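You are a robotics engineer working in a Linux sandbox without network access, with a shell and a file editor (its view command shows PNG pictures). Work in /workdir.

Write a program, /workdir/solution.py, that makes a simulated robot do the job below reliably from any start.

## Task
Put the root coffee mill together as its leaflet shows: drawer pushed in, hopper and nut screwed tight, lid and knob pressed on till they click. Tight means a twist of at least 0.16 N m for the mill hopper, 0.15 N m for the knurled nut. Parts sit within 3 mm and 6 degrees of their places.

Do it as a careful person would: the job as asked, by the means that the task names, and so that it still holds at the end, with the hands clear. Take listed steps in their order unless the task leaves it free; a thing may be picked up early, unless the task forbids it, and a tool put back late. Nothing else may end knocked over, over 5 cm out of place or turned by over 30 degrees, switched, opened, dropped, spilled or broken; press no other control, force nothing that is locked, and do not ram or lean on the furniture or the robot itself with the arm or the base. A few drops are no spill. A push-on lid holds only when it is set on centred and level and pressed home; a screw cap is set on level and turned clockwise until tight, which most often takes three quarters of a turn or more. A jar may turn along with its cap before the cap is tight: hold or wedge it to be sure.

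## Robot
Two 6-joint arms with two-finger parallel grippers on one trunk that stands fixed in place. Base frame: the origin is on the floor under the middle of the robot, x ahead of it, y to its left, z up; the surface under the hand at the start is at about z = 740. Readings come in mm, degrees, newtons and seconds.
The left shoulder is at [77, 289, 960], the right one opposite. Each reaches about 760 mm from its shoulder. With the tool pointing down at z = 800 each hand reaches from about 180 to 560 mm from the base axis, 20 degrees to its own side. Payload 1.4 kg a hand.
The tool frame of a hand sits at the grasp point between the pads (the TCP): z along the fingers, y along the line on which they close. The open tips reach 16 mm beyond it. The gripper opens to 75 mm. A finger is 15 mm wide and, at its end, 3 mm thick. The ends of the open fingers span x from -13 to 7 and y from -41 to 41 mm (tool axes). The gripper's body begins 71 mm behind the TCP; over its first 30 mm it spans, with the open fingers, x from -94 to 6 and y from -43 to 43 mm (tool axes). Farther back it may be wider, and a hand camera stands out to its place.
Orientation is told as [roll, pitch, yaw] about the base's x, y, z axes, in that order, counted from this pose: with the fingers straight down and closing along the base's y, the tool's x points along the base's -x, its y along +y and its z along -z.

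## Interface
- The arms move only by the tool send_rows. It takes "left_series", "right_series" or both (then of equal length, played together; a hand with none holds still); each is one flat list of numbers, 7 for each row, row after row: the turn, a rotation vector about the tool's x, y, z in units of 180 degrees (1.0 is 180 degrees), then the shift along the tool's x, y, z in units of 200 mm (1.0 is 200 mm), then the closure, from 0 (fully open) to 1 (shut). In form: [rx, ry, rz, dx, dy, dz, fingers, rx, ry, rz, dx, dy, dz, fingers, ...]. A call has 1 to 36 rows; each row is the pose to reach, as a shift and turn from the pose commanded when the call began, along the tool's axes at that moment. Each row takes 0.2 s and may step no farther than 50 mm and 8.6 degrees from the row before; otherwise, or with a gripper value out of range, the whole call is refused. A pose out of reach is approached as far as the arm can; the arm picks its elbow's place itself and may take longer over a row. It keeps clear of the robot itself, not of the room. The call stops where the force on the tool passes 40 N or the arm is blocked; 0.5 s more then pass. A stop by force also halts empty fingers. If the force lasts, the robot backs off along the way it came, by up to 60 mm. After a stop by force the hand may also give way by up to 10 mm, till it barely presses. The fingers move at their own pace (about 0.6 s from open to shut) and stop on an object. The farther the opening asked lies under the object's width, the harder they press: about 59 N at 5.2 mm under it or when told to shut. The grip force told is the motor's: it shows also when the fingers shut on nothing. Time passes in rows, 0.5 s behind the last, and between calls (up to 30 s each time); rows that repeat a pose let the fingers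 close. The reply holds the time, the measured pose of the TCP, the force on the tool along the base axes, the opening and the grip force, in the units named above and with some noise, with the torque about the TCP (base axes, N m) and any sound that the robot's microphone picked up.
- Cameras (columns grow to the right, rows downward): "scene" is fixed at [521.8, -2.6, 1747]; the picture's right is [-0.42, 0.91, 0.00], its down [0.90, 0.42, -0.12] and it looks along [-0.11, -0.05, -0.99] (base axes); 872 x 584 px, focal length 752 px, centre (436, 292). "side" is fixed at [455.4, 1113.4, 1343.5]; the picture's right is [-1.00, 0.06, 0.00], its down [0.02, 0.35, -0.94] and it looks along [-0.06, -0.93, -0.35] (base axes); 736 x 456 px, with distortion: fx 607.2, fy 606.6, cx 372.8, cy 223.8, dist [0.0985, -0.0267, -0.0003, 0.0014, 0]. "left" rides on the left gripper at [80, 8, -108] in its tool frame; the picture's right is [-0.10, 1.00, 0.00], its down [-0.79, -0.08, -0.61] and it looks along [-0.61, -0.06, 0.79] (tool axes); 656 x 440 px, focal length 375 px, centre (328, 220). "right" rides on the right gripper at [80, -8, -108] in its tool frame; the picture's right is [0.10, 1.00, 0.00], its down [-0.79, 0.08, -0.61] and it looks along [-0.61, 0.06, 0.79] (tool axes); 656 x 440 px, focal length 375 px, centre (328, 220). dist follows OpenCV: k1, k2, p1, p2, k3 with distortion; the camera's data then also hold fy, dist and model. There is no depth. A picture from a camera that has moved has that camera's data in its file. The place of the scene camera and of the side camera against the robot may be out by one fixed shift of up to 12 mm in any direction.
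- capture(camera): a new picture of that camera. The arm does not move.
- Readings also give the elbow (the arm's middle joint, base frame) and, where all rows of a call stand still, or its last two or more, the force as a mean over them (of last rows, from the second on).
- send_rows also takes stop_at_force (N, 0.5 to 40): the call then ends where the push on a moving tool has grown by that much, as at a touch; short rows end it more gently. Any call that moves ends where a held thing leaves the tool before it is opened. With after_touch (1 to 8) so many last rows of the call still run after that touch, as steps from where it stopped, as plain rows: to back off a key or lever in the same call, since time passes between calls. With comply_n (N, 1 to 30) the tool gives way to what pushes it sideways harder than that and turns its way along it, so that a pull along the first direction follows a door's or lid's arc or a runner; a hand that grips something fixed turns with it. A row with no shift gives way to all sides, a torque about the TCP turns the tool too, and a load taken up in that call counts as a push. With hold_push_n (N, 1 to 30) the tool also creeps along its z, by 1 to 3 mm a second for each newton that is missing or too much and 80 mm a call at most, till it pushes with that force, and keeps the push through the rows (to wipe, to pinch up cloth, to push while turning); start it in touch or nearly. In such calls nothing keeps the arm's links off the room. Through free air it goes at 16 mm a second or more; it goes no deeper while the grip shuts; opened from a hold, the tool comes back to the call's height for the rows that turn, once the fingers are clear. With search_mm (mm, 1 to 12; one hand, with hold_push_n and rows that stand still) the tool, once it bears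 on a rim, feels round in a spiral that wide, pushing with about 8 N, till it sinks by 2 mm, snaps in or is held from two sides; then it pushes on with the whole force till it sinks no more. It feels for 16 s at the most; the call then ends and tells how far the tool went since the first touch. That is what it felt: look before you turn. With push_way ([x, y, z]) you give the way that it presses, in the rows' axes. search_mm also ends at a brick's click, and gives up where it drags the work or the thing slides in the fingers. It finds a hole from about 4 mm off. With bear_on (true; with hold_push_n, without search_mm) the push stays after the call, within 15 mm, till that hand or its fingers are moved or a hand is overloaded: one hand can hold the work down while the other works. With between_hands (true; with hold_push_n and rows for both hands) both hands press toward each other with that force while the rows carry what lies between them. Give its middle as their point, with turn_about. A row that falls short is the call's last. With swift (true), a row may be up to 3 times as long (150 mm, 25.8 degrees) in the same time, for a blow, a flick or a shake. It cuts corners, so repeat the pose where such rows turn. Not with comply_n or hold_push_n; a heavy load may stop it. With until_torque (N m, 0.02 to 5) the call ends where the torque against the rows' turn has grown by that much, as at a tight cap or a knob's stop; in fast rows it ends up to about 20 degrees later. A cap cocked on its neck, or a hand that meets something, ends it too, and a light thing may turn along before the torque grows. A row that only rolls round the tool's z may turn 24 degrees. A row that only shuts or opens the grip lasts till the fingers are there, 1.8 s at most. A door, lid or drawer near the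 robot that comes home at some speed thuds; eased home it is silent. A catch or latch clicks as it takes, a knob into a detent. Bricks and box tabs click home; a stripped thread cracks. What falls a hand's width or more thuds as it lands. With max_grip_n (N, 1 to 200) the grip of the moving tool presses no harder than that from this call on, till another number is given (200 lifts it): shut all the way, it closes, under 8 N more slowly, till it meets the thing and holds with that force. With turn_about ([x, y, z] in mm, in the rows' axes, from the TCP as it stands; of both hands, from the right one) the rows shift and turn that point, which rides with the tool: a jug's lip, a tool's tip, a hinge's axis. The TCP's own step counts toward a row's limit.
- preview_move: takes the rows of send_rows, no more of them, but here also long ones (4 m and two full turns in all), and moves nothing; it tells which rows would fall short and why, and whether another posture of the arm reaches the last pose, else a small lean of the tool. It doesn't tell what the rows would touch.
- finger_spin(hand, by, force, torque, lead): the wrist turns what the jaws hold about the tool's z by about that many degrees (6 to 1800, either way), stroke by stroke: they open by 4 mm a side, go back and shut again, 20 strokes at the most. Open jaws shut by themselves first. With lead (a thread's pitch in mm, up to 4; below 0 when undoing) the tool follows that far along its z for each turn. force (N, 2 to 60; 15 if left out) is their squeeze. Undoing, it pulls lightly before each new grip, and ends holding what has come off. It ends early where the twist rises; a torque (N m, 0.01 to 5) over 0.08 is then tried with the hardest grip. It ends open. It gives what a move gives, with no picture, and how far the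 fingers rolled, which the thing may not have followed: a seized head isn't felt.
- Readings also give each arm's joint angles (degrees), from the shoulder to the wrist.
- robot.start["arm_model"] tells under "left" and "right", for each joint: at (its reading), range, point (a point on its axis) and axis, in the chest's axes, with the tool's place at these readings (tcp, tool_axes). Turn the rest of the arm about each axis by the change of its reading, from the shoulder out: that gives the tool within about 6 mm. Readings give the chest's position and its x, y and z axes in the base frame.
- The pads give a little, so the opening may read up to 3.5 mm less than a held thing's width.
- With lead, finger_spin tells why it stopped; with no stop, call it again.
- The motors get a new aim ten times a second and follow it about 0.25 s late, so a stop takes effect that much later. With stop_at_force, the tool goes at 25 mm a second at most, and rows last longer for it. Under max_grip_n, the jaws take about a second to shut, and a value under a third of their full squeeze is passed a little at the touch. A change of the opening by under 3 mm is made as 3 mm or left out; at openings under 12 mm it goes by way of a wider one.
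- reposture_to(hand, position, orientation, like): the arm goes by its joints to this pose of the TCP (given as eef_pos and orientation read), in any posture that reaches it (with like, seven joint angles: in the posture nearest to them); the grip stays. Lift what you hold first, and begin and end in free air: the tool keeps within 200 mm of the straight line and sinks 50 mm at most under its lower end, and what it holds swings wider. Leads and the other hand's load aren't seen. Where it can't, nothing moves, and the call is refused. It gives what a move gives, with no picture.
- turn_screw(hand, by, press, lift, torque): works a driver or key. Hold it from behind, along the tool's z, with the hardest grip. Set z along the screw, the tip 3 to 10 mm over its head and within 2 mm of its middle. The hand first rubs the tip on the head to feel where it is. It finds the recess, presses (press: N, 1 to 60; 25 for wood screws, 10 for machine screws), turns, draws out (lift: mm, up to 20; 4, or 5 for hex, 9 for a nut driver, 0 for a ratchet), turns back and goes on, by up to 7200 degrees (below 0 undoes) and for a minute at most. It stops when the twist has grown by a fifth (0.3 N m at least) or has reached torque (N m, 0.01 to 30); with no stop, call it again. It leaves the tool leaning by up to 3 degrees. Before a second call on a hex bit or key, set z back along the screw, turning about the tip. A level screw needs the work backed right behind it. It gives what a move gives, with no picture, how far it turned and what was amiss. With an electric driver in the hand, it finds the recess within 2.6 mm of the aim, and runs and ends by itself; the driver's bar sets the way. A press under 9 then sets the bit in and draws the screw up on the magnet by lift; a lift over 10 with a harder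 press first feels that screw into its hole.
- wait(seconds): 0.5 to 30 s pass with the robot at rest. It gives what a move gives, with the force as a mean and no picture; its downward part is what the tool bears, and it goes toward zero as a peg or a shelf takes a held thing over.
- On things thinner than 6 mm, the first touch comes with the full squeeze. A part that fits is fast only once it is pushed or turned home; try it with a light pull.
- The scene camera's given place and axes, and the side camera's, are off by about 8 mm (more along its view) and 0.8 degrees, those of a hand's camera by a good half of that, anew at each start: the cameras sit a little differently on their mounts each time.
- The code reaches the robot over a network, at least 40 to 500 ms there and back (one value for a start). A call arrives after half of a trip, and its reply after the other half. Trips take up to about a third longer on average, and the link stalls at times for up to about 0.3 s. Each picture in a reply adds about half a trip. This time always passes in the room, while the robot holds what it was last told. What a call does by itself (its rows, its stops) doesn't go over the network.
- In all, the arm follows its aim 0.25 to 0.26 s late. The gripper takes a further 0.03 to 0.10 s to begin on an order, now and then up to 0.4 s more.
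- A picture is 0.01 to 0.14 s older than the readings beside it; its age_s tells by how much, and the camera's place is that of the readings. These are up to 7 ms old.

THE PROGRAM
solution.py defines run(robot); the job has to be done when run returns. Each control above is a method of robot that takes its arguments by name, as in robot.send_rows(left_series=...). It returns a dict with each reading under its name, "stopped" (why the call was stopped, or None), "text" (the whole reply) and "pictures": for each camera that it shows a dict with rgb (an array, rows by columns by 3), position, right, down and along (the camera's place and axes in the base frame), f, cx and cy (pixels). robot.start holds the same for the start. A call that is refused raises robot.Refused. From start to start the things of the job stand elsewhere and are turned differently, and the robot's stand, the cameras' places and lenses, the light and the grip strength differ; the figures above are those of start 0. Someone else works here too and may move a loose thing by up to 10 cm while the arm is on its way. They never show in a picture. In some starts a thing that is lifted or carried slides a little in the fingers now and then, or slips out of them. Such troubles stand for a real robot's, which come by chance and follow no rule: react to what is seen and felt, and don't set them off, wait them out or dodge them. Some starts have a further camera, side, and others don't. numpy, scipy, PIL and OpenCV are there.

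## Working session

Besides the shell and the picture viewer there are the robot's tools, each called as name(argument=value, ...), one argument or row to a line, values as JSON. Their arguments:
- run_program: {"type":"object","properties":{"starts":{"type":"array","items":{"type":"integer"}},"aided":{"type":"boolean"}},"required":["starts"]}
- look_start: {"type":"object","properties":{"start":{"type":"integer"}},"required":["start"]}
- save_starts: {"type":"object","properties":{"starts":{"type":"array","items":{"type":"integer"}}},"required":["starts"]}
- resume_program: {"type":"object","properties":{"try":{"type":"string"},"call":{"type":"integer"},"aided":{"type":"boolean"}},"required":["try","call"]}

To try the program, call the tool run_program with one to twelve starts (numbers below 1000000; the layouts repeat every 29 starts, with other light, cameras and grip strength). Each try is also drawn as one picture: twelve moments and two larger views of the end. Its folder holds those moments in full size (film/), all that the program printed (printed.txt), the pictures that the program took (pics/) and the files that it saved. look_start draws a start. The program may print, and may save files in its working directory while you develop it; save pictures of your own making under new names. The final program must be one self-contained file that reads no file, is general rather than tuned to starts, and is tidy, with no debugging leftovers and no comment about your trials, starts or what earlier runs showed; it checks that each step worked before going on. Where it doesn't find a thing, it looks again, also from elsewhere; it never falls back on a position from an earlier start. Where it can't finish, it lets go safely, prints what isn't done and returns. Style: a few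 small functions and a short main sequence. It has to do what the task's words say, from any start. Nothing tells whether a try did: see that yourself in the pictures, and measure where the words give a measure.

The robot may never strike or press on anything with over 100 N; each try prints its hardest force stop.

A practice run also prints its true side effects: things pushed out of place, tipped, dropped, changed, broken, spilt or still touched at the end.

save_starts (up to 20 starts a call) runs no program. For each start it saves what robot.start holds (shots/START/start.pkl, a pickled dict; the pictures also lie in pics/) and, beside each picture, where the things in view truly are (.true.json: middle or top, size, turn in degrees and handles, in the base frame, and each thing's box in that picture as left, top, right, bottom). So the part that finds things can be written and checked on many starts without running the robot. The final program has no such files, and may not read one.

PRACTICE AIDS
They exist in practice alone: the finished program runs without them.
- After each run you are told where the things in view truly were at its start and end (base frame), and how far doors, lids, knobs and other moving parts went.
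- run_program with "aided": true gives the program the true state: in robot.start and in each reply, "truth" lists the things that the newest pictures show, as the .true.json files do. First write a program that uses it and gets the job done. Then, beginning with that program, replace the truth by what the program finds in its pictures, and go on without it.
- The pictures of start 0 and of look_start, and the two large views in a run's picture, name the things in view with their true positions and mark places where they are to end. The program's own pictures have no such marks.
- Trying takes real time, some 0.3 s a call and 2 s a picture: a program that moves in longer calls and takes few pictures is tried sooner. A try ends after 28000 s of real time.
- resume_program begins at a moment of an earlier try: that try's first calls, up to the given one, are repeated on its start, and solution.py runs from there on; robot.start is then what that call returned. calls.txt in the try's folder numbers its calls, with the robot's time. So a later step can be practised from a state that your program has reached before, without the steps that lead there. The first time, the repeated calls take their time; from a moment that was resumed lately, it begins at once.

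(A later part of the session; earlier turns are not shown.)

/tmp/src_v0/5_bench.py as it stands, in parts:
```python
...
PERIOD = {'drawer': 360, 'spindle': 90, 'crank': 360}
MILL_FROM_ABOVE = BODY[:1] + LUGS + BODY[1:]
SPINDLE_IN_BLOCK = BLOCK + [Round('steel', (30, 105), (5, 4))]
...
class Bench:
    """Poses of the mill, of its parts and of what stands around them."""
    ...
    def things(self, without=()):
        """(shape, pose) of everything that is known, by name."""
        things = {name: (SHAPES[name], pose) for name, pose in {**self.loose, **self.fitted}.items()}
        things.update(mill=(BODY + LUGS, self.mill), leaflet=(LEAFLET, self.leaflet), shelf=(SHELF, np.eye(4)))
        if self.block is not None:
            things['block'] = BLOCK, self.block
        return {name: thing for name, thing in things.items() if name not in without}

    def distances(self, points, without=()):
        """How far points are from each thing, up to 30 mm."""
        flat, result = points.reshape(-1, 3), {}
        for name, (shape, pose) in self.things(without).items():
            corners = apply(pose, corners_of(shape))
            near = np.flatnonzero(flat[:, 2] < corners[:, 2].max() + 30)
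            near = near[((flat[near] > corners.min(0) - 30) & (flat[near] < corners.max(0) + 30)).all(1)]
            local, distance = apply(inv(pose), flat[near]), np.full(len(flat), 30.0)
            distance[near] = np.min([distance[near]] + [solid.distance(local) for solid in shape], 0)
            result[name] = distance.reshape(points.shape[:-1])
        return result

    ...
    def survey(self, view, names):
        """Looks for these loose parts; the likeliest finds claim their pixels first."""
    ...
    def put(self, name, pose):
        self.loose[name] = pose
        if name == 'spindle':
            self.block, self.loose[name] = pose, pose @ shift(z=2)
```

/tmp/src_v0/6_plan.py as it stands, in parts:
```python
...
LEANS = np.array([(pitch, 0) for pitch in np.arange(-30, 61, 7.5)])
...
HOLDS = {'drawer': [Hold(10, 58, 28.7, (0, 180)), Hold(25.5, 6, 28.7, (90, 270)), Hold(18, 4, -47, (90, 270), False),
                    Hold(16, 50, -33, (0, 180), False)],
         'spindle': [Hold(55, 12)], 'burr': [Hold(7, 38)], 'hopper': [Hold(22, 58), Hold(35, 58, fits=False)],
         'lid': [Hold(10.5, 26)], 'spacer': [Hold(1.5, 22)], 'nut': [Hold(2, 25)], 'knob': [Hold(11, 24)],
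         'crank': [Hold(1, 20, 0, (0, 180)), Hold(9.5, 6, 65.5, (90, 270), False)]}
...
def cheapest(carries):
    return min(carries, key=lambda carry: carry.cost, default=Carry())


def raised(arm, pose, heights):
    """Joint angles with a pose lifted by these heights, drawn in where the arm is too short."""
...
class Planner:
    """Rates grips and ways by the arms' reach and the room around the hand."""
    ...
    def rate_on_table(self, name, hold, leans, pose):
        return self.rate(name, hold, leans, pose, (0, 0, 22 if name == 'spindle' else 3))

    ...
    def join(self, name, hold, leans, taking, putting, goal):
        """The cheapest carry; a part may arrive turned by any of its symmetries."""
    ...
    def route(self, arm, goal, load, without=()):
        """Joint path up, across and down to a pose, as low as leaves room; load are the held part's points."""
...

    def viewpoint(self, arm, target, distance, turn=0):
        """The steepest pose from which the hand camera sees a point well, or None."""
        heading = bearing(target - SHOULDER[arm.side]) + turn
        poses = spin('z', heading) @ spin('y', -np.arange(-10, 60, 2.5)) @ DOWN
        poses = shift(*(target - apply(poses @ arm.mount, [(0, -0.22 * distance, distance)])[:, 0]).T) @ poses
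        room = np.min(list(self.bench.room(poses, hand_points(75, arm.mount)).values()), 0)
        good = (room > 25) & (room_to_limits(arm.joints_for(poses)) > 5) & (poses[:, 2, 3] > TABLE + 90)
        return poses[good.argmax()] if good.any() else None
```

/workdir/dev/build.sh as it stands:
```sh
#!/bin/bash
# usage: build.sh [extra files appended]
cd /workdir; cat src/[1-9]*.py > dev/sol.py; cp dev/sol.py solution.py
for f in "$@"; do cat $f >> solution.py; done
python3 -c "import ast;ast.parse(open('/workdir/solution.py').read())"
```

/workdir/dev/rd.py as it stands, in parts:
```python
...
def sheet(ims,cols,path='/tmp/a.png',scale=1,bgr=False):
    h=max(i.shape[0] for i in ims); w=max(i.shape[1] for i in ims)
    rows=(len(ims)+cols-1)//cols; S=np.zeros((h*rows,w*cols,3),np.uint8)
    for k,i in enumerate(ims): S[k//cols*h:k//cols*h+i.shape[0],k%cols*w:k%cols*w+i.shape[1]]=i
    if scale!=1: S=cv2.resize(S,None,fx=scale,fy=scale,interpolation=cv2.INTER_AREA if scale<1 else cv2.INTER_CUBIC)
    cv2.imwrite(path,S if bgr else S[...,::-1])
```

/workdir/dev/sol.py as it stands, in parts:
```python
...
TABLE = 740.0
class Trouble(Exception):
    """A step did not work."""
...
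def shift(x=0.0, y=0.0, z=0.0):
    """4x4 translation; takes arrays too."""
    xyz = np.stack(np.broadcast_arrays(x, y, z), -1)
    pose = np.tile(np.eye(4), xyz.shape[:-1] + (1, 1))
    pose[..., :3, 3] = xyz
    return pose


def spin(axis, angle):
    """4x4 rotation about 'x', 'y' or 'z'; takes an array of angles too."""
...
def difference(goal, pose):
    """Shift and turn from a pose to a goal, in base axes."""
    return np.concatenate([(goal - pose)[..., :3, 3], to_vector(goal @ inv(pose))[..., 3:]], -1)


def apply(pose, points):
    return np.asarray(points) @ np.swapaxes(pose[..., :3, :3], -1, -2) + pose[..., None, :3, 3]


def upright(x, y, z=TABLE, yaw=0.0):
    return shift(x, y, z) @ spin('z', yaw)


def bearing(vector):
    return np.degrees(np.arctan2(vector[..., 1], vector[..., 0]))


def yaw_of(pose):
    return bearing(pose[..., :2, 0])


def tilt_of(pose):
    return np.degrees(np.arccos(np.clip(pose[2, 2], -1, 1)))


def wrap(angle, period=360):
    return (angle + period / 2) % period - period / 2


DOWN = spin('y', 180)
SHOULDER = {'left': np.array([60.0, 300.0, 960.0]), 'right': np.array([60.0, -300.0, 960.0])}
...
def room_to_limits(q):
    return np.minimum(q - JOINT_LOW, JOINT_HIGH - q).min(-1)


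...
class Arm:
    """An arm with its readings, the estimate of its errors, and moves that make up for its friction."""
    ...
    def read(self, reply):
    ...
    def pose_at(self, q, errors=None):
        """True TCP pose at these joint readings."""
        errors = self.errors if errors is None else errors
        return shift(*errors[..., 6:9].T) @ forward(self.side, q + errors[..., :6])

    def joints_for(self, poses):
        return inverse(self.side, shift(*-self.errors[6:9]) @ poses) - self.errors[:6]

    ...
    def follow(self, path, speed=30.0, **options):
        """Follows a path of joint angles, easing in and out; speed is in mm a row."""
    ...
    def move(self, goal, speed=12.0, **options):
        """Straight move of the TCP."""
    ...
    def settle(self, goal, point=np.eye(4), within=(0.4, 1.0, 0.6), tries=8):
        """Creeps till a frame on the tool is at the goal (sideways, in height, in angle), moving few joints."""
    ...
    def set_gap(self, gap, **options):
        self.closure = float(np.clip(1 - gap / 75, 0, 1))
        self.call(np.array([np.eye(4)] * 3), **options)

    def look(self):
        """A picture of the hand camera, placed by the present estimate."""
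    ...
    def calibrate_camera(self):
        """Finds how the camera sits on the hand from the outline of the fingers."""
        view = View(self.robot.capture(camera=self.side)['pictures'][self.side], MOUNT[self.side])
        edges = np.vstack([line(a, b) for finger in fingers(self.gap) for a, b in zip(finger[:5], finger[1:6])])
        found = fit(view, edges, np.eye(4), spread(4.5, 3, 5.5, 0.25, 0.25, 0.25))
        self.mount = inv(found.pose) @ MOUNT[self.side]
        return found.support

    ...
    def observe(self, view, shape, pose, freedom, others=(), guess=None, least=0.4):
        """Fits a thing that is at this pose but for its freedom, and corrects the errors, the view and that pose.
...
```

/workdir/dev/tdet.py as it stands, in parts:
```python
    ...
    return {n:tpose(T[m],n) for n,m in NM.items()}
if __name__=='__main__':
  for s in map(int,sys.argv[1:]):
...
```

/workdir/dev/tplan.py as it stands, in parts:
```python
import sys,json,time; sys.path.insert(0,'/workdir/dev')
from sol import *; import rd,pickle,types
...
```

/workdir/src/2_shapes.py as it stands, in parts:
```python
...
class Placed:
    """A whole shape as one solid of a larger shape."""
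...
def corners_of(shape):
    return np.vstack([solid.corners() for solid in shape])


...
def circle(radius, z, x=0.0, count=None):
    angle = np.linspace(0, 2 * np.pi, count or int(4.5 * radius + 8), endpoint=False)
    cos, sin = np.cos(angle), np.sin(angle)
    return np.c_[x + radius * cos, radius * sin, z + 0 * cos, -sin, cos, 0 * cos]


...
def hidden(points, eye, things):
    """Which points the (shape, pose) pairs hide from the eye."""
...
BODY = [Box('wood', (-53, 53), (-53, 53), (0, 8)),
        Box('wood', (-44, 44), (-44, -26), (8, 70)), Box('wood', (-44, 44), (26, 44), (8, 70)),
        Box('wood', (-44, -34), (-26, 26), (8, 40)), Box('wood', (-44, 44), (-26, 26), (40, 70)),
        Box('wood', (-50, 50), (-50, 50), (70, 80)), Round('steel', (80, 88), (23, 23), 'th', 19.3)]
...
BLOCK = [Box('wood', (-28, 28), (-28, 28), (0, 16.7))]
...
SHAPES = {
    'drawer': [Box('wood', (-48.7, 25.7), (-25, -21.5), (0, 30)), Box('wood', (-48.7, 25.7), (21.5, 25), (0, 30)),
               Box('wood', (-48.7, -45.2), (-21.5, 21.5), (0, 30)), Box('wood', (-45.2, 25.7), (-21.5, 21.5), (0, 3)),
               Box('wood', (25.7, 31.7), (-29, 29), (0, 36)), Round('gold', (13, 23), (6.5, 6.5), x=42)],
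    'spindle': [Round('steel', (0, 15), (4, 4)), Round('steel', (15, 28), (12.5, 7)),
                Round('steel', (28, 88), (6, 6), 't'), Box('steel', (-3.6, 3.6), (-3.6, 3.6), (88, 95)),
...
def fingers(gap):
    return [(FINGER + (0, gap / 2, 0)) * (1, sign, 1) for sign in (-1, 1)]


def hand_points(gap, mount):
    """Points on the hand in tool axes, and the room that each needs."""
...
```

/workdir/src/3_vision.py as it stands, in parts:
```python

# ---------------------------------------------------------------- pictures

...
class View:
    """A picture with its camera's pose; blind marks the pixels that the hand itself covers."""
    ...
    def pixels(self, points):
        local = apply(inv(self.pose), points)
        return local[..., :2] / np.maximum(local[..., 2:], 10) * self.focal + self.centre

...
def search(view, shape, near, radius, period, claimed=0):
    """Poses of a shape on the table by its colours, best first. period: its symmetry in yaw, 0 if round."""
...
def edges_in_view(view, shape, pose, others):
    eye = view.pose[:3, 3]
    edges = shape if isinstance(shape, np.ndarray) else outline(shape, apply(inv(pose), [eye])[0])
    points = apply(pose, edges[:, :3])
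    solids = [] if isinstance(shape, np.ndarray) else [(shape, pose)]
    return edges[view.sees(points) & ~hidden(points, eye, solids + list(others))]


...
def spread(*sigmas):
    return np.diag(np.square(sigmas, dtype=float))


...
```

```bash
cd /workdir; python3 - <<'E'
p='src/5_bench.py'; s=open(p).read()
s=s.replace('''    def distances(self''','''    def assembly(self):
        """The mill with what is fitted to it so far."""
        return BODY + [Placed(SHAPES[name], inv(self.mill) @ pose) for name, pose in self.fitted.items()]

    def distances(self''')
open(p,'w').write(s)
p='src/6_plan.py'; s=open(p).read()
i=s.index("    def viewpoint(")
s=s[:i]+'''    def viewpoint(self, arm, target, distance, without=()):
        """The steepest pose from which the hand camera has a free view of a point."""
        heading = bearing(target - SHOULDER[arm.side])
        turn, pitch, far = (grid.ravel() for grid in np.meshgrid(range(-60, 61, 15), range(-20, 60, 5), (1, 1.3, 1.6)))
        poses = spin('z', heading + turn) @ spin('y', -pitch) @ DOWN
        aimed = apply(poses @ arm.mount, far[:, None, None] * distance * np.array([0, -0.2, 1]))[:, 0]
        poses = shift(*(target - aimed).T) @ poses
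        room = np.min(list(self.bench.room(poses, hand_points(75, arm.mount)).values()), 0)
        good = (room > 22) & (room_to_limits(arm.joints_for(poses)) > 5) & (poses[:, 2, 3] > TABLE + 70)
        around = target + circle(15, 0, count=8)[:, :3]
        covered = [hidden(around, eye, self.bench.things(without).values()).mean()
                   for eye in (poses[good] @ arm.mount)[:, :3, 3]]
        if not covered:
            raise Trouble(f'the {arm.side} hand cannot look there')
        return poses[good][np.argmin((abs(pitch) / 30 + abs(turn) / 60 + 2 * far)[good] + 8 * np.array(covered))]
'''
open(p,'w').write(s)
E
cat > src/7_hands.py <<'E'


# ---------------------------------------------------------------- taking and carrying

PARK = {'left': np.array([75.0, -10, 95, 80, 0, 0]), 'right': np.array([-75.0, -10, 95, 80, 0, 0])}
FIXED = spread(0.05, 0.05, 0.05, 0.05, 0.05, 0.05)


def on_table(name, place, turn):
    """Freedom of a part that stands on the table."""
    return spread(place, place, 0.2, 0.1, 0.1, turn if name in PERIOD else 0.01)


class Hands:
    """Both arms at the bench; one works while the other is parked."""

    def __init__(self, robot):
        self.robot, self.arms = robot, [Arm(robot, side) for side in SHOULDER]
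        for arm in self.arms:
            arm.calibrate_camera()
            arm.follow([raised(arm, arm.pose, [1070 - arm.pose[2, 3]])[0], PARK[arm.side]], speed=40)
        self.arm, self.aligned, self.held, self.in_hand = self.arms[0], [], None, None
        self.bench = Bench(self.overview())
        self.planner = Planner(self.bench, self.arms)

    def overview(self):
        return View(self.robot.capture(camera='scene')['pictures']['scene'])

    def travel(self, goal):
        load = apply(self.in_hand, corners_of(SHAPES[self.held])) if self.held else np.zeros((0, 3))
        self.arm.follow(self.planner.route(self.arm, goal, load))

    def park(self):
        if abs(self.arm.q - PARK[self.arm.side]).max() > 8:
            self.travel(self.arm.pose_at(PARK[self.arm.side]))

    def use(self, arm):
        """Changes over to an arm, which first learns its errors from views of the mill."""
        if arm is not self.arm:
            self.park()
        self.arm, bench = arm, self.bench
        for distance in (300, 200) if arm not in self.aligned else ():
            self.travel(self.planner.viewpoint(arm, bench.mill[:3, 3] + (0, 0, 60), distance, ['mill']))
            view = arm.look()
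            guess = search(view, MILL_FROM_ABOVE, bench.mill[:2, 3], 90, 180)[0][1]
            guess = guess @ spin('z', -90 * round(yaw_of(inv(bench.mill) @ guess) / 90))
            if not self.see_mill(view, guess):
                raise Trouble(f'the {arm.side} camera does not see the mill')
        self.aligned.append(arm)

    def in_view(self, without):
        """What may hide things from the camera."""
        held = [(SHAPES[self.held], self.arm.pose @ self.in_hand)] if self.held else []
        return held + list(self.bench.things([*without, 'shelf', 'leaflet']).values())

    def see_mill(self, view, guess=None):
        bench = self.bench
        others = self.in_view(['mill', *bench.fitted])
        return self.arm.observe(view, bench.assembly(), bench.mill, FIXED, others, guess) is not None

    def see_part(self, name, radius):
        """Measures where a loose part stands, seeking it first within the radius."""
        arm, bench, view = self.arm, self.bench, self.arm.look()
        self.see_mill(view)
        shape, pose = SHAPES[name], bench.loose[name]
        if name == 'spindle':
            shape, pose = BLOCK + [Placed(shape, shift(z=2))], bench.block
        if radius:
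            found = search(view, SPINDLE_IN_BLOCK if name == 'spindle' else shape, pose[:2, 3], radius, PERIOD.get(name, 0))
            if not found or found[0][0] < 0.3:
                raise Trouble(f'the {name} is not where it was')
            turn = wrap(yaw_of(found[0][1]) - yaw_of(pose), PERIOD[name]) if name in PERIOD else 0
            pose = upright(*found[0][1][:2, 3], yaw=yaw_of(pose) + turn)
        pose = arm.observe(view, shape, pose, on_table(name, 3, 3), self.in_view([name, 'block']))
        if pose is None:
            raise Trouble(f'the {name} is not where it was')
        bench.put(name, upright(*pose[:2, 3], yaw=yaw_of(pose)))

    def see_held(self, view, slack=1.0):
        """Measures how the part sits in the fingers."""
        pose = self.arm.pose
        axes = np.kron(np.eye(2), self.in_hand[:3, :3])
        doubt = axes.T @ spread(slack, 0.5, slack, 0.4, slack, 0.4) @ axes
        if self.held not in PERIOD:
            doubt[5], doubt[:, 5], doubt[5, 5] = 0, 0, 1e-4
        found = fit(view, SHAPES[self.held], pose @ self.in_hand, doubt, self.in_view([])[1:])
        if found.support > 0.4:
            self.in_hand = inv(pose) @ found.pose
        return found.support > 0.4

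    def take(self, name, carry):
        arm, bench = self.arm, self.bench
        arm.set_gap(carry.hold.opening)
        above = corners_of(SHAPES[name])[:, 2].max() - carry.hold.tip + 10
        self.travel(shift(z=min(above, 30)) @ bench.loose[name] @ carry.tool)
        self.see_part(name, 0)
        grip = bench.loose[name] @ carry.tool
        arm.move(shift(z=6) @ grip)
        self.see_part(name, 0)
        grip = bench.loose[name] @ carry.tool
        arm.move(grip, speed=4)
        arm.settle(grip, within=(0.8, 0.8, 0.8))
        self.in_hand = inv(arm.pose) @ bench.loose[name]
        arm.set_gap(0)
        if abs(arm.gap - carry.hold.width + 1.5) > 3.5:
            raise Trouble(f'the fingers missed the {name}')
        self.held = name
        del bench.loose[name]
        arm.move(shift(z=25) @ arm.pose)
        self.see_held(arm.look())
E
cat > dev/log.py <<'E'


import pickle as _pk, time as _time, os as _os
np.set_printoptions(precision=1, suppress=True, linewidth=170)
_DBG = open('dbg.txt', 'w'); _N = [0]; _ROBOT = []
def dbg(*a):
    print(f'[{_ROBOT[0].n}]', *a, file=_DBG, flush=True)
class _Log:
    def __init__(s, robot):
        s._r = robot; s.start = robot.start; s.Refused = robot.Refused; s.n = 0; s.t = 0
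        s._f = open('log.pkl', 'wb'); s._put('start', {}, robot.start); _ROBOT.append(s)
    def _put(s, name, kw, out):
        o = dict(out); s.last = out
        o['pictures'] = {c: {k: (v if k != 'rgb' else cv2.imencode('.png', np.ascontiguousarray(v[..., ::-1]))[1].tobytes()) for k, v in p.items()} for c, p in out.get('pictures', {}).items()}
        _pk.dump((name, kw, o), s._f); s._f.flush()
    def __getattr__(s, name):
        fn = getattr(s._r, name)
        def call(**kw):
            out = fn(**kw); s.n += 1; s._put(name, kw, out); s.t = out.get('t', s.t)
            extra = {k: v for k, v in out.items() if k not in ('text', 't', 'pictures', 'truth') and not k.startswith(('left', 'right', 'chest')) and v is not None}
            opts = {k: np.round(v, 2).tolist() for k, v in kw.items() if not k.endswith('_series') and k != 'camera' and not isinstance(v, str)}
            if extra or opts: dbg(name, opts, extra)
            return out
        return call
_fit = fit; _FITS = open('fits.pkl', 'wb')
def fit(view, shape, guess, doubt, others=()):
    f = _fit(view, shape, guess, doubt, others)
    name = next((n for n, s in SHAPES.items() if s is shape), 'fingers' if isinstance(shape, np.ndarray) else 'mill' if shape[0] is BODY[0] else 'other')
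    px = [view.pixels(apply(p, e[:, :3])) if len(e) else np.zeros((0, 2)) for p in (guess, f.pose) for e in [edges_in_view(view, shape, p, others)]]
    _pk.dump(dict(n=_ROBOT[0].n, name=name, px=px, support=f.support, count=f.count, view=view.pose, guess=guess, pose=f.pose, doubt=doubt, certainty=f.certainty, others=[(0, p) for _, p in others]), _FITS); _FITS.flush()
    if f.count: dbg(f'  fit {name} s={f.support:.2f} n={f.count} d={difference(f.pose, guess)}')
    return f
def _trace(cls, name):
    fn = getattr(cls, name)
    def traced(self, *a, **k):
        dbg(f't={_ROBOT[0].t:.0f}', name, *[x for x in a if isinstance(x, (str, int, float))])
        return fn(self, *a, **k)
    setattr(cls, name, traced)
for _n in TRACE: _trace(*_n)
_run = run
def run(robot):
    return _run(_Log(robot))
E
cat > dev/ov.py <<'E'
"""ov.py RUN n1 n2 .. | all | name : overlays of the fits; -z zoom crops"""
import sys,pickle,glob,cv2,numpy as np; sys.path.insert(0,'/workdir/dev'); import rd
def fits(p):
    f=open(p+'/fits.pkl','rb'); F=[]
    while True:
        try: F.append(pickle.load(f))
        except EOFError: return F
if __name__=='__main__':
    a=sys.argv[1:]; opt={x[1]:x[2:] for x in a if x[0]=='-'}; a=[x for x in a if x[0]!='-']
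    p=sorted(glob.glob(f'/workdir/runs/{a[0]}*'))[0]; L=rd.load(p,False); F=fits(p); ims=[]
    ns=[]
    for x in a[1:]:
        if x.isdigit(): ns.append(int(x))
        elif ':' in x: lo,hi=map(int,x.split(':')); ns+=[n for n in range(lo,min(hi+1,len(L))) if L[n][2]['pictures']]
        else: ns+=sorted({f['n'] for f in F if x in('all',f['name'])})
    z=float(opt.get('z') or 1)
    for n in ns:
        im=cv2.imdecode(np.frombuffer(list(L[n][2]['pictures'].values())[0]['rgb'],np.uint8),1); h,w=im.shape[:2]
        cx,cy=map(int,opt['c'].split(',')) if 'c' in opt else (w/2,h/2)
        W,H=(int(opt['w']),int(opt['w'])) if 'w' in opt else (656,440)
        M=np.array([[z,0,W/2-z*cx],[0,z,H/2-z*cy]]); im=cv2.warpAffine(im,M,(W,H),flags=cv2.INTER_CUBIC); k=0
        for f in F:
            if f['n']==n and f['count'] and 'n' not in opt:
                for px,col in list(zip(f['px'],((255,128,0),(0,255,0) if f['name']=='mill' else (255,0,255))))[0 if 'g' in opt else 1:]:
                    for u in px*z+M[:,2]:
                        if 0<=u[0]<W-1 and 0<=u[1]<H-1: im[int(round(u[1])),int(round(u[0]))]=col
                k+=1; cv2.putText(im,f"{f['name']} {f['support']:.2f}",(3,14+14*k),0,0.45,(0,255,255),1)
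        cv2.putText(im,str(n),(3,14),0,0.5,(255,255,255),1); ims.append(im)
    rd.sheet(ims,int(opt.get('k') or min(len(ims),3)),scale=float(opt.get('s') or 1),bgr=True)
E
cat > /tmp/e1.py <<'E'


TRACE=[(Hands,n) for n in ('use','take','travel','see_part')]
def run(robot):
    h=Hands(robot); b=h.bench; P=h.planner
    print(b.survey(b.overview,list(SHAPES)))
    for name in ('hopper','knob','spacer','crank','nut','lid','drawer'):
        pose=b.loose[name]
        c=cheapest(P.join(name,hold,LEANS,r,r,pose) for hold in HOLDS[name] if hold.fits for r in [P.rate_on_table(name,hold,LEANS,pose)])
        h.use(c.arm); arm=h.arm
        try:
            h.travel(P.viewpoint(arm,pose[:3,3]+(0,0,10),190,[name])); h.see_part(name,40)
            h.take(name,c); dbg(name,c.lean,c.heading,'gap',arm.gap,'err',arm.errors)
            arm.move(shift(z=-24)@arm.pose,speed=5); p=arm.pose@h.in_hand; dbg('put',p[:3,3],tilt_of(p))
        except Trouble as e: print(name,e); p=pose
        arm.set_gap(c.hold.opening); h.held=None; b.loose[name]=upright(*p[:2,3],yaw=yaw_of(p))
        arm.move(shift(z=30)@arm.pose)
    h.park()
E
dev/build.sh /tmp/e1.py dev/log.py
```

```text
(no output)
```

run_program(
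  starts=[0],
)

```text
start 0: the program ran to its end; ended at 220 s after 145 calls; force stops 0; side effects: none; picture: runs/010_start0/film.png
truly, at the start (base frame, mm): mill drawer middle [452.0, 117.0, 758.0], turned -143.0 degrees; burr spindle middle [376.0, -180.0, 794.0], turned -166.0 degrees; ring burr middle [597.0, -118.0, 748.0], turned 80.0 degrees; spacer ring middle [425.0, 39.0, 744.0], turned -42.0 degrees; mill crank middle [332.0, 39.0, 753.0], turned 14.0 degrees; mill hopper middle [651.0, -40.0, 765.0], turned -172.0 degrees; hopper lid middle [403.0, -62.0, 749.0], turned -170.0 degrees; knurled nut middle [280.0, -126.0, 748.0], turned 88.0 degrees; crank knob middle [581.0, 102.0, 754.0], turned -159.0 degrees; spindle block middle [376.0, -180.0, 748.0], turned -166.0 degrees; roof peg middle [181.0, -380.0, 760.0], turned -135.0 degrees; peg block middle [164.0, -397.0, 751.0], turned -135.0 degrees; coffee mill leaflet middle [665.0, -279.0, 873.0], turned -131.0 degrees; vent cowl middle [206.0, -475.0, 755.0], turned -135.0 degrees; root coffee carton middle [627.0, 278.0, 750.0], turned -38.0 degrees
truly, at the end (base frame, mm): mill drawer middle [452.0, 115.0, 758.0], turned -143.0 degrees; burr spindle middle [376.0, -180.0, 794.0], turned -166.0 degrees; ring burr middle [597.0, -118.0, 748.0], turned 80.0 degrees; spacer ring middle [424.0, 39.0, 744.0], turned -41.0 degrees; mill crank middle [330.0, 36.0, 753.0], turned 13.0 degrees; mill hopper middle [649.0, -39.0, 765.0], turned -172.0 degrees; hopper lid middle [402.0, -60.0, 749.0], turned -170.0 degrees; knurled nut middle [280.0, -125.0, 748.0], turned 88.0 degrees; crank knob middle [581.0, 104.0, 754.0], turned -157.0 degrees; root drying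 tray middle [83.0, -507.0, 751.0], turned -135.0 degrees; vent cowl middle [206.0, -475.0, 755.0], turned -135.0 degrees; roof peg middle [181.0, -380.0, 760.0], turned -135.0 degrees; peg block middle [164.0, -397.0, 751.0], turned -135.0 degrees; drying safe leaflet middle [156.0, -863.0, 873.0], turned -135.0 degrees
truly, parts that move: yellow mailer right inner wall turns from 90 (shut) to 0 (open) degrees: 0 at the start, 0 to 0 on the way, 0 at the end; yellow mailer right wall top turns from 90 (shut) to 0 (open) degrees: 0 at the start, 0 to 0 on the way, 0 at the end
{'knob': 0.7932337620985518, 'lid': 0.7600634008483996, 'nut': 0.7251906020074362, 'spindle': 0.6565222233503426, 'drawer': 0.6445740297753829, 'burr': 0.6250473572235817, 'crank': 0.5777143131892704, 'spacer': 0.5702235747141432, 'hopper': 0.512575141453149}
```

```bash
cd /workdir; cat runs/010_start0/dbg.txt | cut -c1-150; python3 dev/ov.py 010 all -k5 -s0.5
```

```text
[1] capture {} {'taken': ''}
[1]   fit fingers s=0.64 n=186 d=[ 9.3 -0.7 -6.9 -0.2  0.   0.4]
[3] capture {} {'taken': ''}
[3]   fit fingers s=0.71 n=186 d=[-6.   0.   3.2  0.  -0.1  0. ]
[5] capture {} {'taken': ''}
[5] t=9 use
[5] t=9 travel
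[7] capture {} {'taken': ''}
[7]   fit mill s=0.51 n=965 d=[ 0.4 -1.6 -3.8  0.2  2.8  0.1]
[7] t=22 travel
[9] capture {} {'taken': ''}
[9]   fit mill s=0.48 n=675 d=[-0.3 -0.1 -0.4 -0.   0.2 -0.1]
[9] t=25 travel
[10] t=28 see_part hopper 40
[11] capture {} {'taken': ''}
[11]   fit mill s=0.49 n=322 d=[-3.1  2.2 -0.8  0.3 -0.3 -0.2]
[11]   fit hopper s=0.57 n=397 d=[ 0.9 -1.  -0.9 -0.   0.   0. ]
[11] t=28 take hopper
[12] t=30 travel
[13] t=32 see_part hopper 0
[14] capture {} {'taken': ''}
[14]   fit hopper s=0.53 n=360 d=[-1.7 -1.1  0.5 -0.1  0.2 -0.1]
[15] t=34 see_part hopper 0
[16] capture {} {'taken': ''}
[16]   fit hopper s=0.58 n=230 d=[ 0.6  0.2  0.5 -0.1 -0.2  0. ]
[28] capture {} {'taken': ''}
[28]   fit hopper s=0.68 n=133 d=[-0.8  0.2  0.2 -0.2 -0.6 -0. ]
[28] hopper [52.5  0. ] 330 gap 57.0 err [ -0.6  -0.1   0.4  -2.6   2.9  -3.1 -14.5   5.2  -0.6]
[29] put [643.6 -36.5 740.3] 0.10782740588325866
[31] t=50 use
[31] t=50 travel
[32] t=53 see_part knob 40
[33] capture {} {'taken': ''}
[33]   fit mill s=0.27 n=239 d=[ 3.5  4.4 -5.3  0.9 -0.3  0.2]
[33]   fit knob s=0.55 n=51 d=[-0.2  0.4 -0.5  0.1  0.   0. ]
[33] t=53 take knob
[34] t=55 travel
[35] t=56 see_part knob 0
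[36] capture {} {'taken': ''}
[36]   fit knob s=0.57 n=58 d=[-0.8  0.6 -0.5  0.1  0.1  0. ]
[37] t=58 see_part knob 0
[38] capture {} {'taken': ''}
[38]   fit knob s=0.50 n=58 d=[ 0.1 -0.5 -0.  -0.  -0.  -0. ]
[48] capture {} {'taken': ''}
[48]   fit knob s=0.56 n=43 d=[-0.5  0.4 -0.3 -0.  -0.1 -0. ]
[48] knob [22.5  0. ] 345 gap 23.6 err [ -0.6  -0.2   0.4  -2.6   2.9  -3.1 -14.5   5.2  -0.6]
[49] put [575.2 109.9 742. ] 0.13861734318430668
[51] t=73 use
[51] t=73 travel
[52] t=76 see_part spacer 40
[53] capture {} {'taken': ''}
[53]   fit mill s=0.48 n=207 d=[-1.2  1.6  1.8  0.1  0.2 -0.1]
[53]   fit spacer s=0.56 n=137 d=[ 0.5 -0.7 -0.8 -0.1  0.1  0. ]
[53] t=76 take spacer
[54] t=77 travel
[55] t=79 see_part spacer 0
[56] capture {} {'taken': ''}
[56]   fit mill s=0.43 n=113 d=[-0.9  0.  -1.   0.2  0.1 -0. ]
[56]   fit spacer s=0.56 n=137 d=[ 0.3 -0.5 -1.4 -0.2  0.  -0. ]
[57] t=81 see_part spacer 0
[58] capture {} {'taken': ''}
[58]   fit mill s=0.80 n=13 d=[-0. -0.  0.  0. -0. -0.]
[58]   fit spacer s=0.59 n=137 d=[ 0.4 -0.1 -1.1 -0.1  0.  -0. ]
[69] capture {} {'taken': ''}
[69]   fit spacer s=0.46 n=92 d=[ 0.3  0.6 -1.  -0.   0.1  0. ]
[69] spacer [0. 0.] 315 gap 20.5 err [ -0.6  -0.2   0.2  -2.6   3.1  -3.3 -14.7   4.5  -0.9]
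[70] put [419.5  42.7 741.6] 0.15096705230977775
[72] t=96 use
[72] t=96 travel
[73] t=104 travel
[75] capture {} {'taken': ''}
[75]   fit mill s=0.57 n=1078 d=[-1.1 -0.1  0.9 -0.4  0.9 -0.7]
[75] t=111 travel
[77] capture {} {'taken': ''}
[77]   fit mill s=0.60 n=733 d=[ 1.   0.4 -1.1 -0.3 -0.5 -0. ]
[77] t=114 travel
[78] t=119 see_part crank 40
[79] capture {} {'taken': ''}
[79]   fit crank s=0.57 n=290 d=[-0.3 -0.   0.9  0.1 -0.  -0.8]
[79] t=119 take crank
[80] t=121 travel
[81] t=124 see_part crank 0
[82] capture {} {'taken': ''}
[82]   fit mill s=0.49 n=171 d=[-1.5  2.9 -0.2  0.2  0.   0.2]
[82]   fit crank s=0.54 n=304 d=[ 1.6 -2.5 -0.7 -0.2  0.1 -0.9]
[83] t=126 see_part crank 0
[84] capture {} {'taken': ''}
[84]   fit mill s=0.55 n=41 d=[ 0.2  0.4  0.   0.1 -0.   0. ]
[84]   fit crank s=0.52 n=291 d=[-0.5  0.2  0.8  0.   0.1 -0.2]
[91] capture {} {'taken': ''}
[91]   fit crank s=0.71 n=223 d=[-0.1  0.   0.3  0.  -0.1  0.3]
[91] crank [0. 0.] 0 gap 19.4 err [-0.7 -0.8  1.4 -1.2 -0.1  1.8 -9.9  8.7 -1.4]
[92] put [292.9  36.  740.7] 0.348425653419033
[94] t=138 use
[94] t=138 travel
[95] t=141 see_part nut 40
[96] capture {} {'taken': ''}
[96]   fit mill s=0.32 n=145 d=[-3.1 -1.3 -3.  -0.1  0.5 -0.2]
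[96]   fit nut s=0.68 n=109 d=[ 0.4  0.2 -1.1 -0.1  0.  -0. ]
[96] t=141 take nut
[97] t=143 travel
[98] t=144 see_part nut 0
[99] capture {} {'taken': ''}
[99]   fit nut s=0.59 n=114 d=[-1.4  0.9 -0.9 -0.2  0.1  0. ]
[100] t=146 see_part nut 0
[101] capture {} {'taken': ''}
[101]   fit nut s=0.57 n=113 d=[-0.1  1.2 -0.2 -0.   0.   0. ]
[105] capture {} {'taken': ''}
[105]   fit nut s=0.59 n=67 d=[-0.1  0.4  0.  -0.1  0.1  0. ]
[105] nut [0. 0.] 30 gap 23.9 err [ -0.8  -1.    1.4  -1.2  -0.1   1.7 -10.    8.5  -0.9]
[106] put [ 269.9 -119.   740.2] 0.11305941460487287
[108] t=156 use
[108] t=156 travel
[109] t=158 see_part lid 40
[110] capture {} {'taken': ''}
[110]   fit mill s=0.49 n=895 d=[ 0.1 -2.4  1.3 -0.3 -0.1 -0.3]
[110]   fit lid s=0.68 n=354 d=[ 0.3  0.3  0.2  0.  -0.   0. ]
[110] t=158 take lid
[111] t=160 travel
[112] t=163 see_part lid 0
[113] capture {} {'taken': ''}
[113]   fit mill s=0.47 n=371 d=[-1.8  2.9  0.6  0.2  0.3  0.5]
[113]   fit lid s=0.69 n=322 d=[ 0.   0.2 -0.   0.  -0.1 -0. ]
[114] t=164 see_part lid 0
[115] capture {} {'taken': ''}
[115]   fit mill s=0.45 n=276 d=[-0.3  0.6 -0.1  0.1  0.1  0. ]
[115]   fit lid s=0.70 n=318 d=[ 0.1  0.2  0.1  0.1 -0.  -0. ]
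[124] capture {} {'taken': ''}
[124]   fit lid s=0.66 n=267 d=[-0.5 -0.6 -0.1  0.3 -0.1 -0. ]
[124] lid [0. 0.] 75 gap 24.7 err [ -1.1  -0.6   1.3  -1.6  -0.1   1.7 -10.    8.1  -0.6]
[125] put [397.4 -56.3 740.7] 0.8811074228142929
[127] t=178 use
[127] t=178 travel
[129] t=187 travel
[130] t=194 see_part drawer 40
[131] capture {} {'taken': ''}
[131]   fit mill s=0.33 n=335 d=[ 1.7  1.7 -3.6  0.1  0.1  0.7]
[131]   fit drawer s=0.53 n=501 d=[ 1.2 -0.8 -2.   0.2 -0.4  0.1]
[131] t=194 take drawer
[132] t=197 travel
[133] t=199 see_part drawer 0
[134] capture {} {'taken': ''}
[134]   fit drawer s=0.58 n=550 d=[ 0.4  0.4 -0.2  0.3 -0.1 -0.2]
[135] t=201 see_part drawer 0
[136] capture {} {'taken': ''}
[136]   fit drawer s=0.59 n=456 d=[-0.2 -1.5 -0.  -0.3 -0.3 -0.1]
[141] capture {} {'taken': ''}
[141]   fit drawer s=0.60 n=365 d=[ 0.5 -0.4 -0.4 -0.3 -0.5 -0. ]
[141] drawer [0. 0.] 180 gap 57.0 err [ -0.5  -0.   -0.5  -1.9   2.8  -3.2 -14.9   5.3  -0.8]
[142] put [447.4 118.8 741.2] 0.5366012117402869
[144] t=212 travel
```

```bash
cd /workdir; python3 dev/ov.py 010 7 9 33 75 77 131 -k3
```

```text
(no output)
```

View /tmp/a.png

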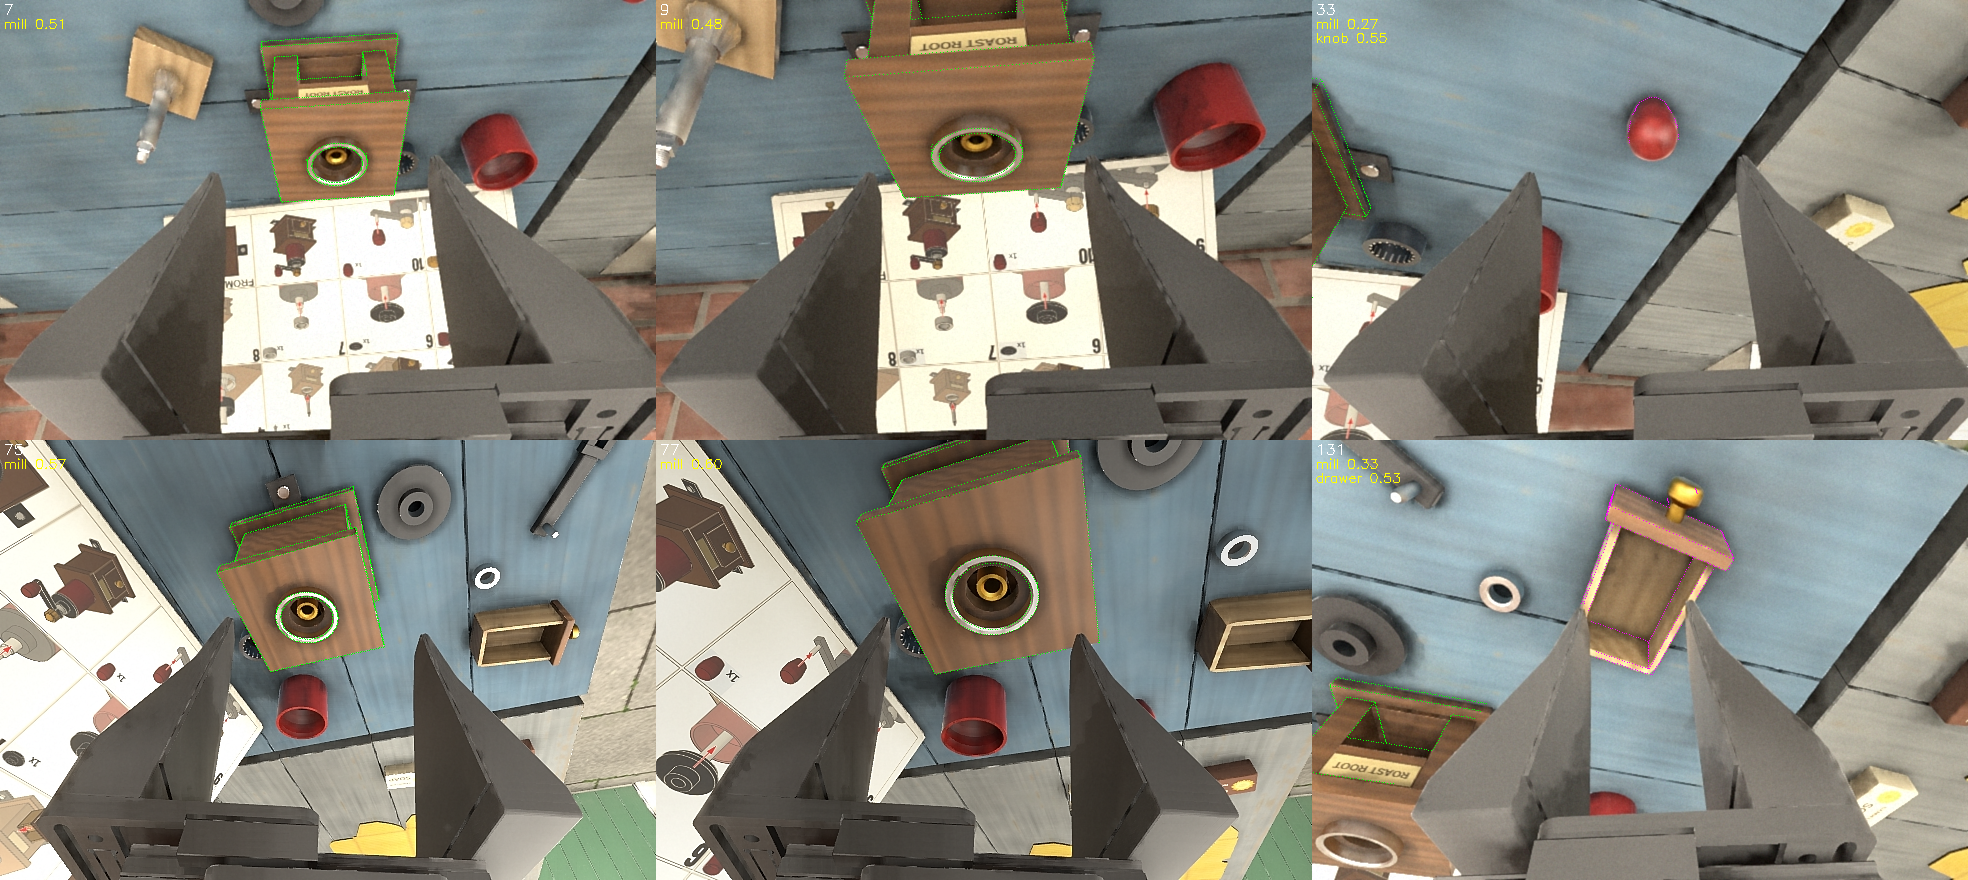

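```bash
cd /workdir; python3 dev/ov.py 010 28 48 69 91 105 124 141 58 -k4 -z2.5 -w480 -c328,205
```

```text
(no output)
```

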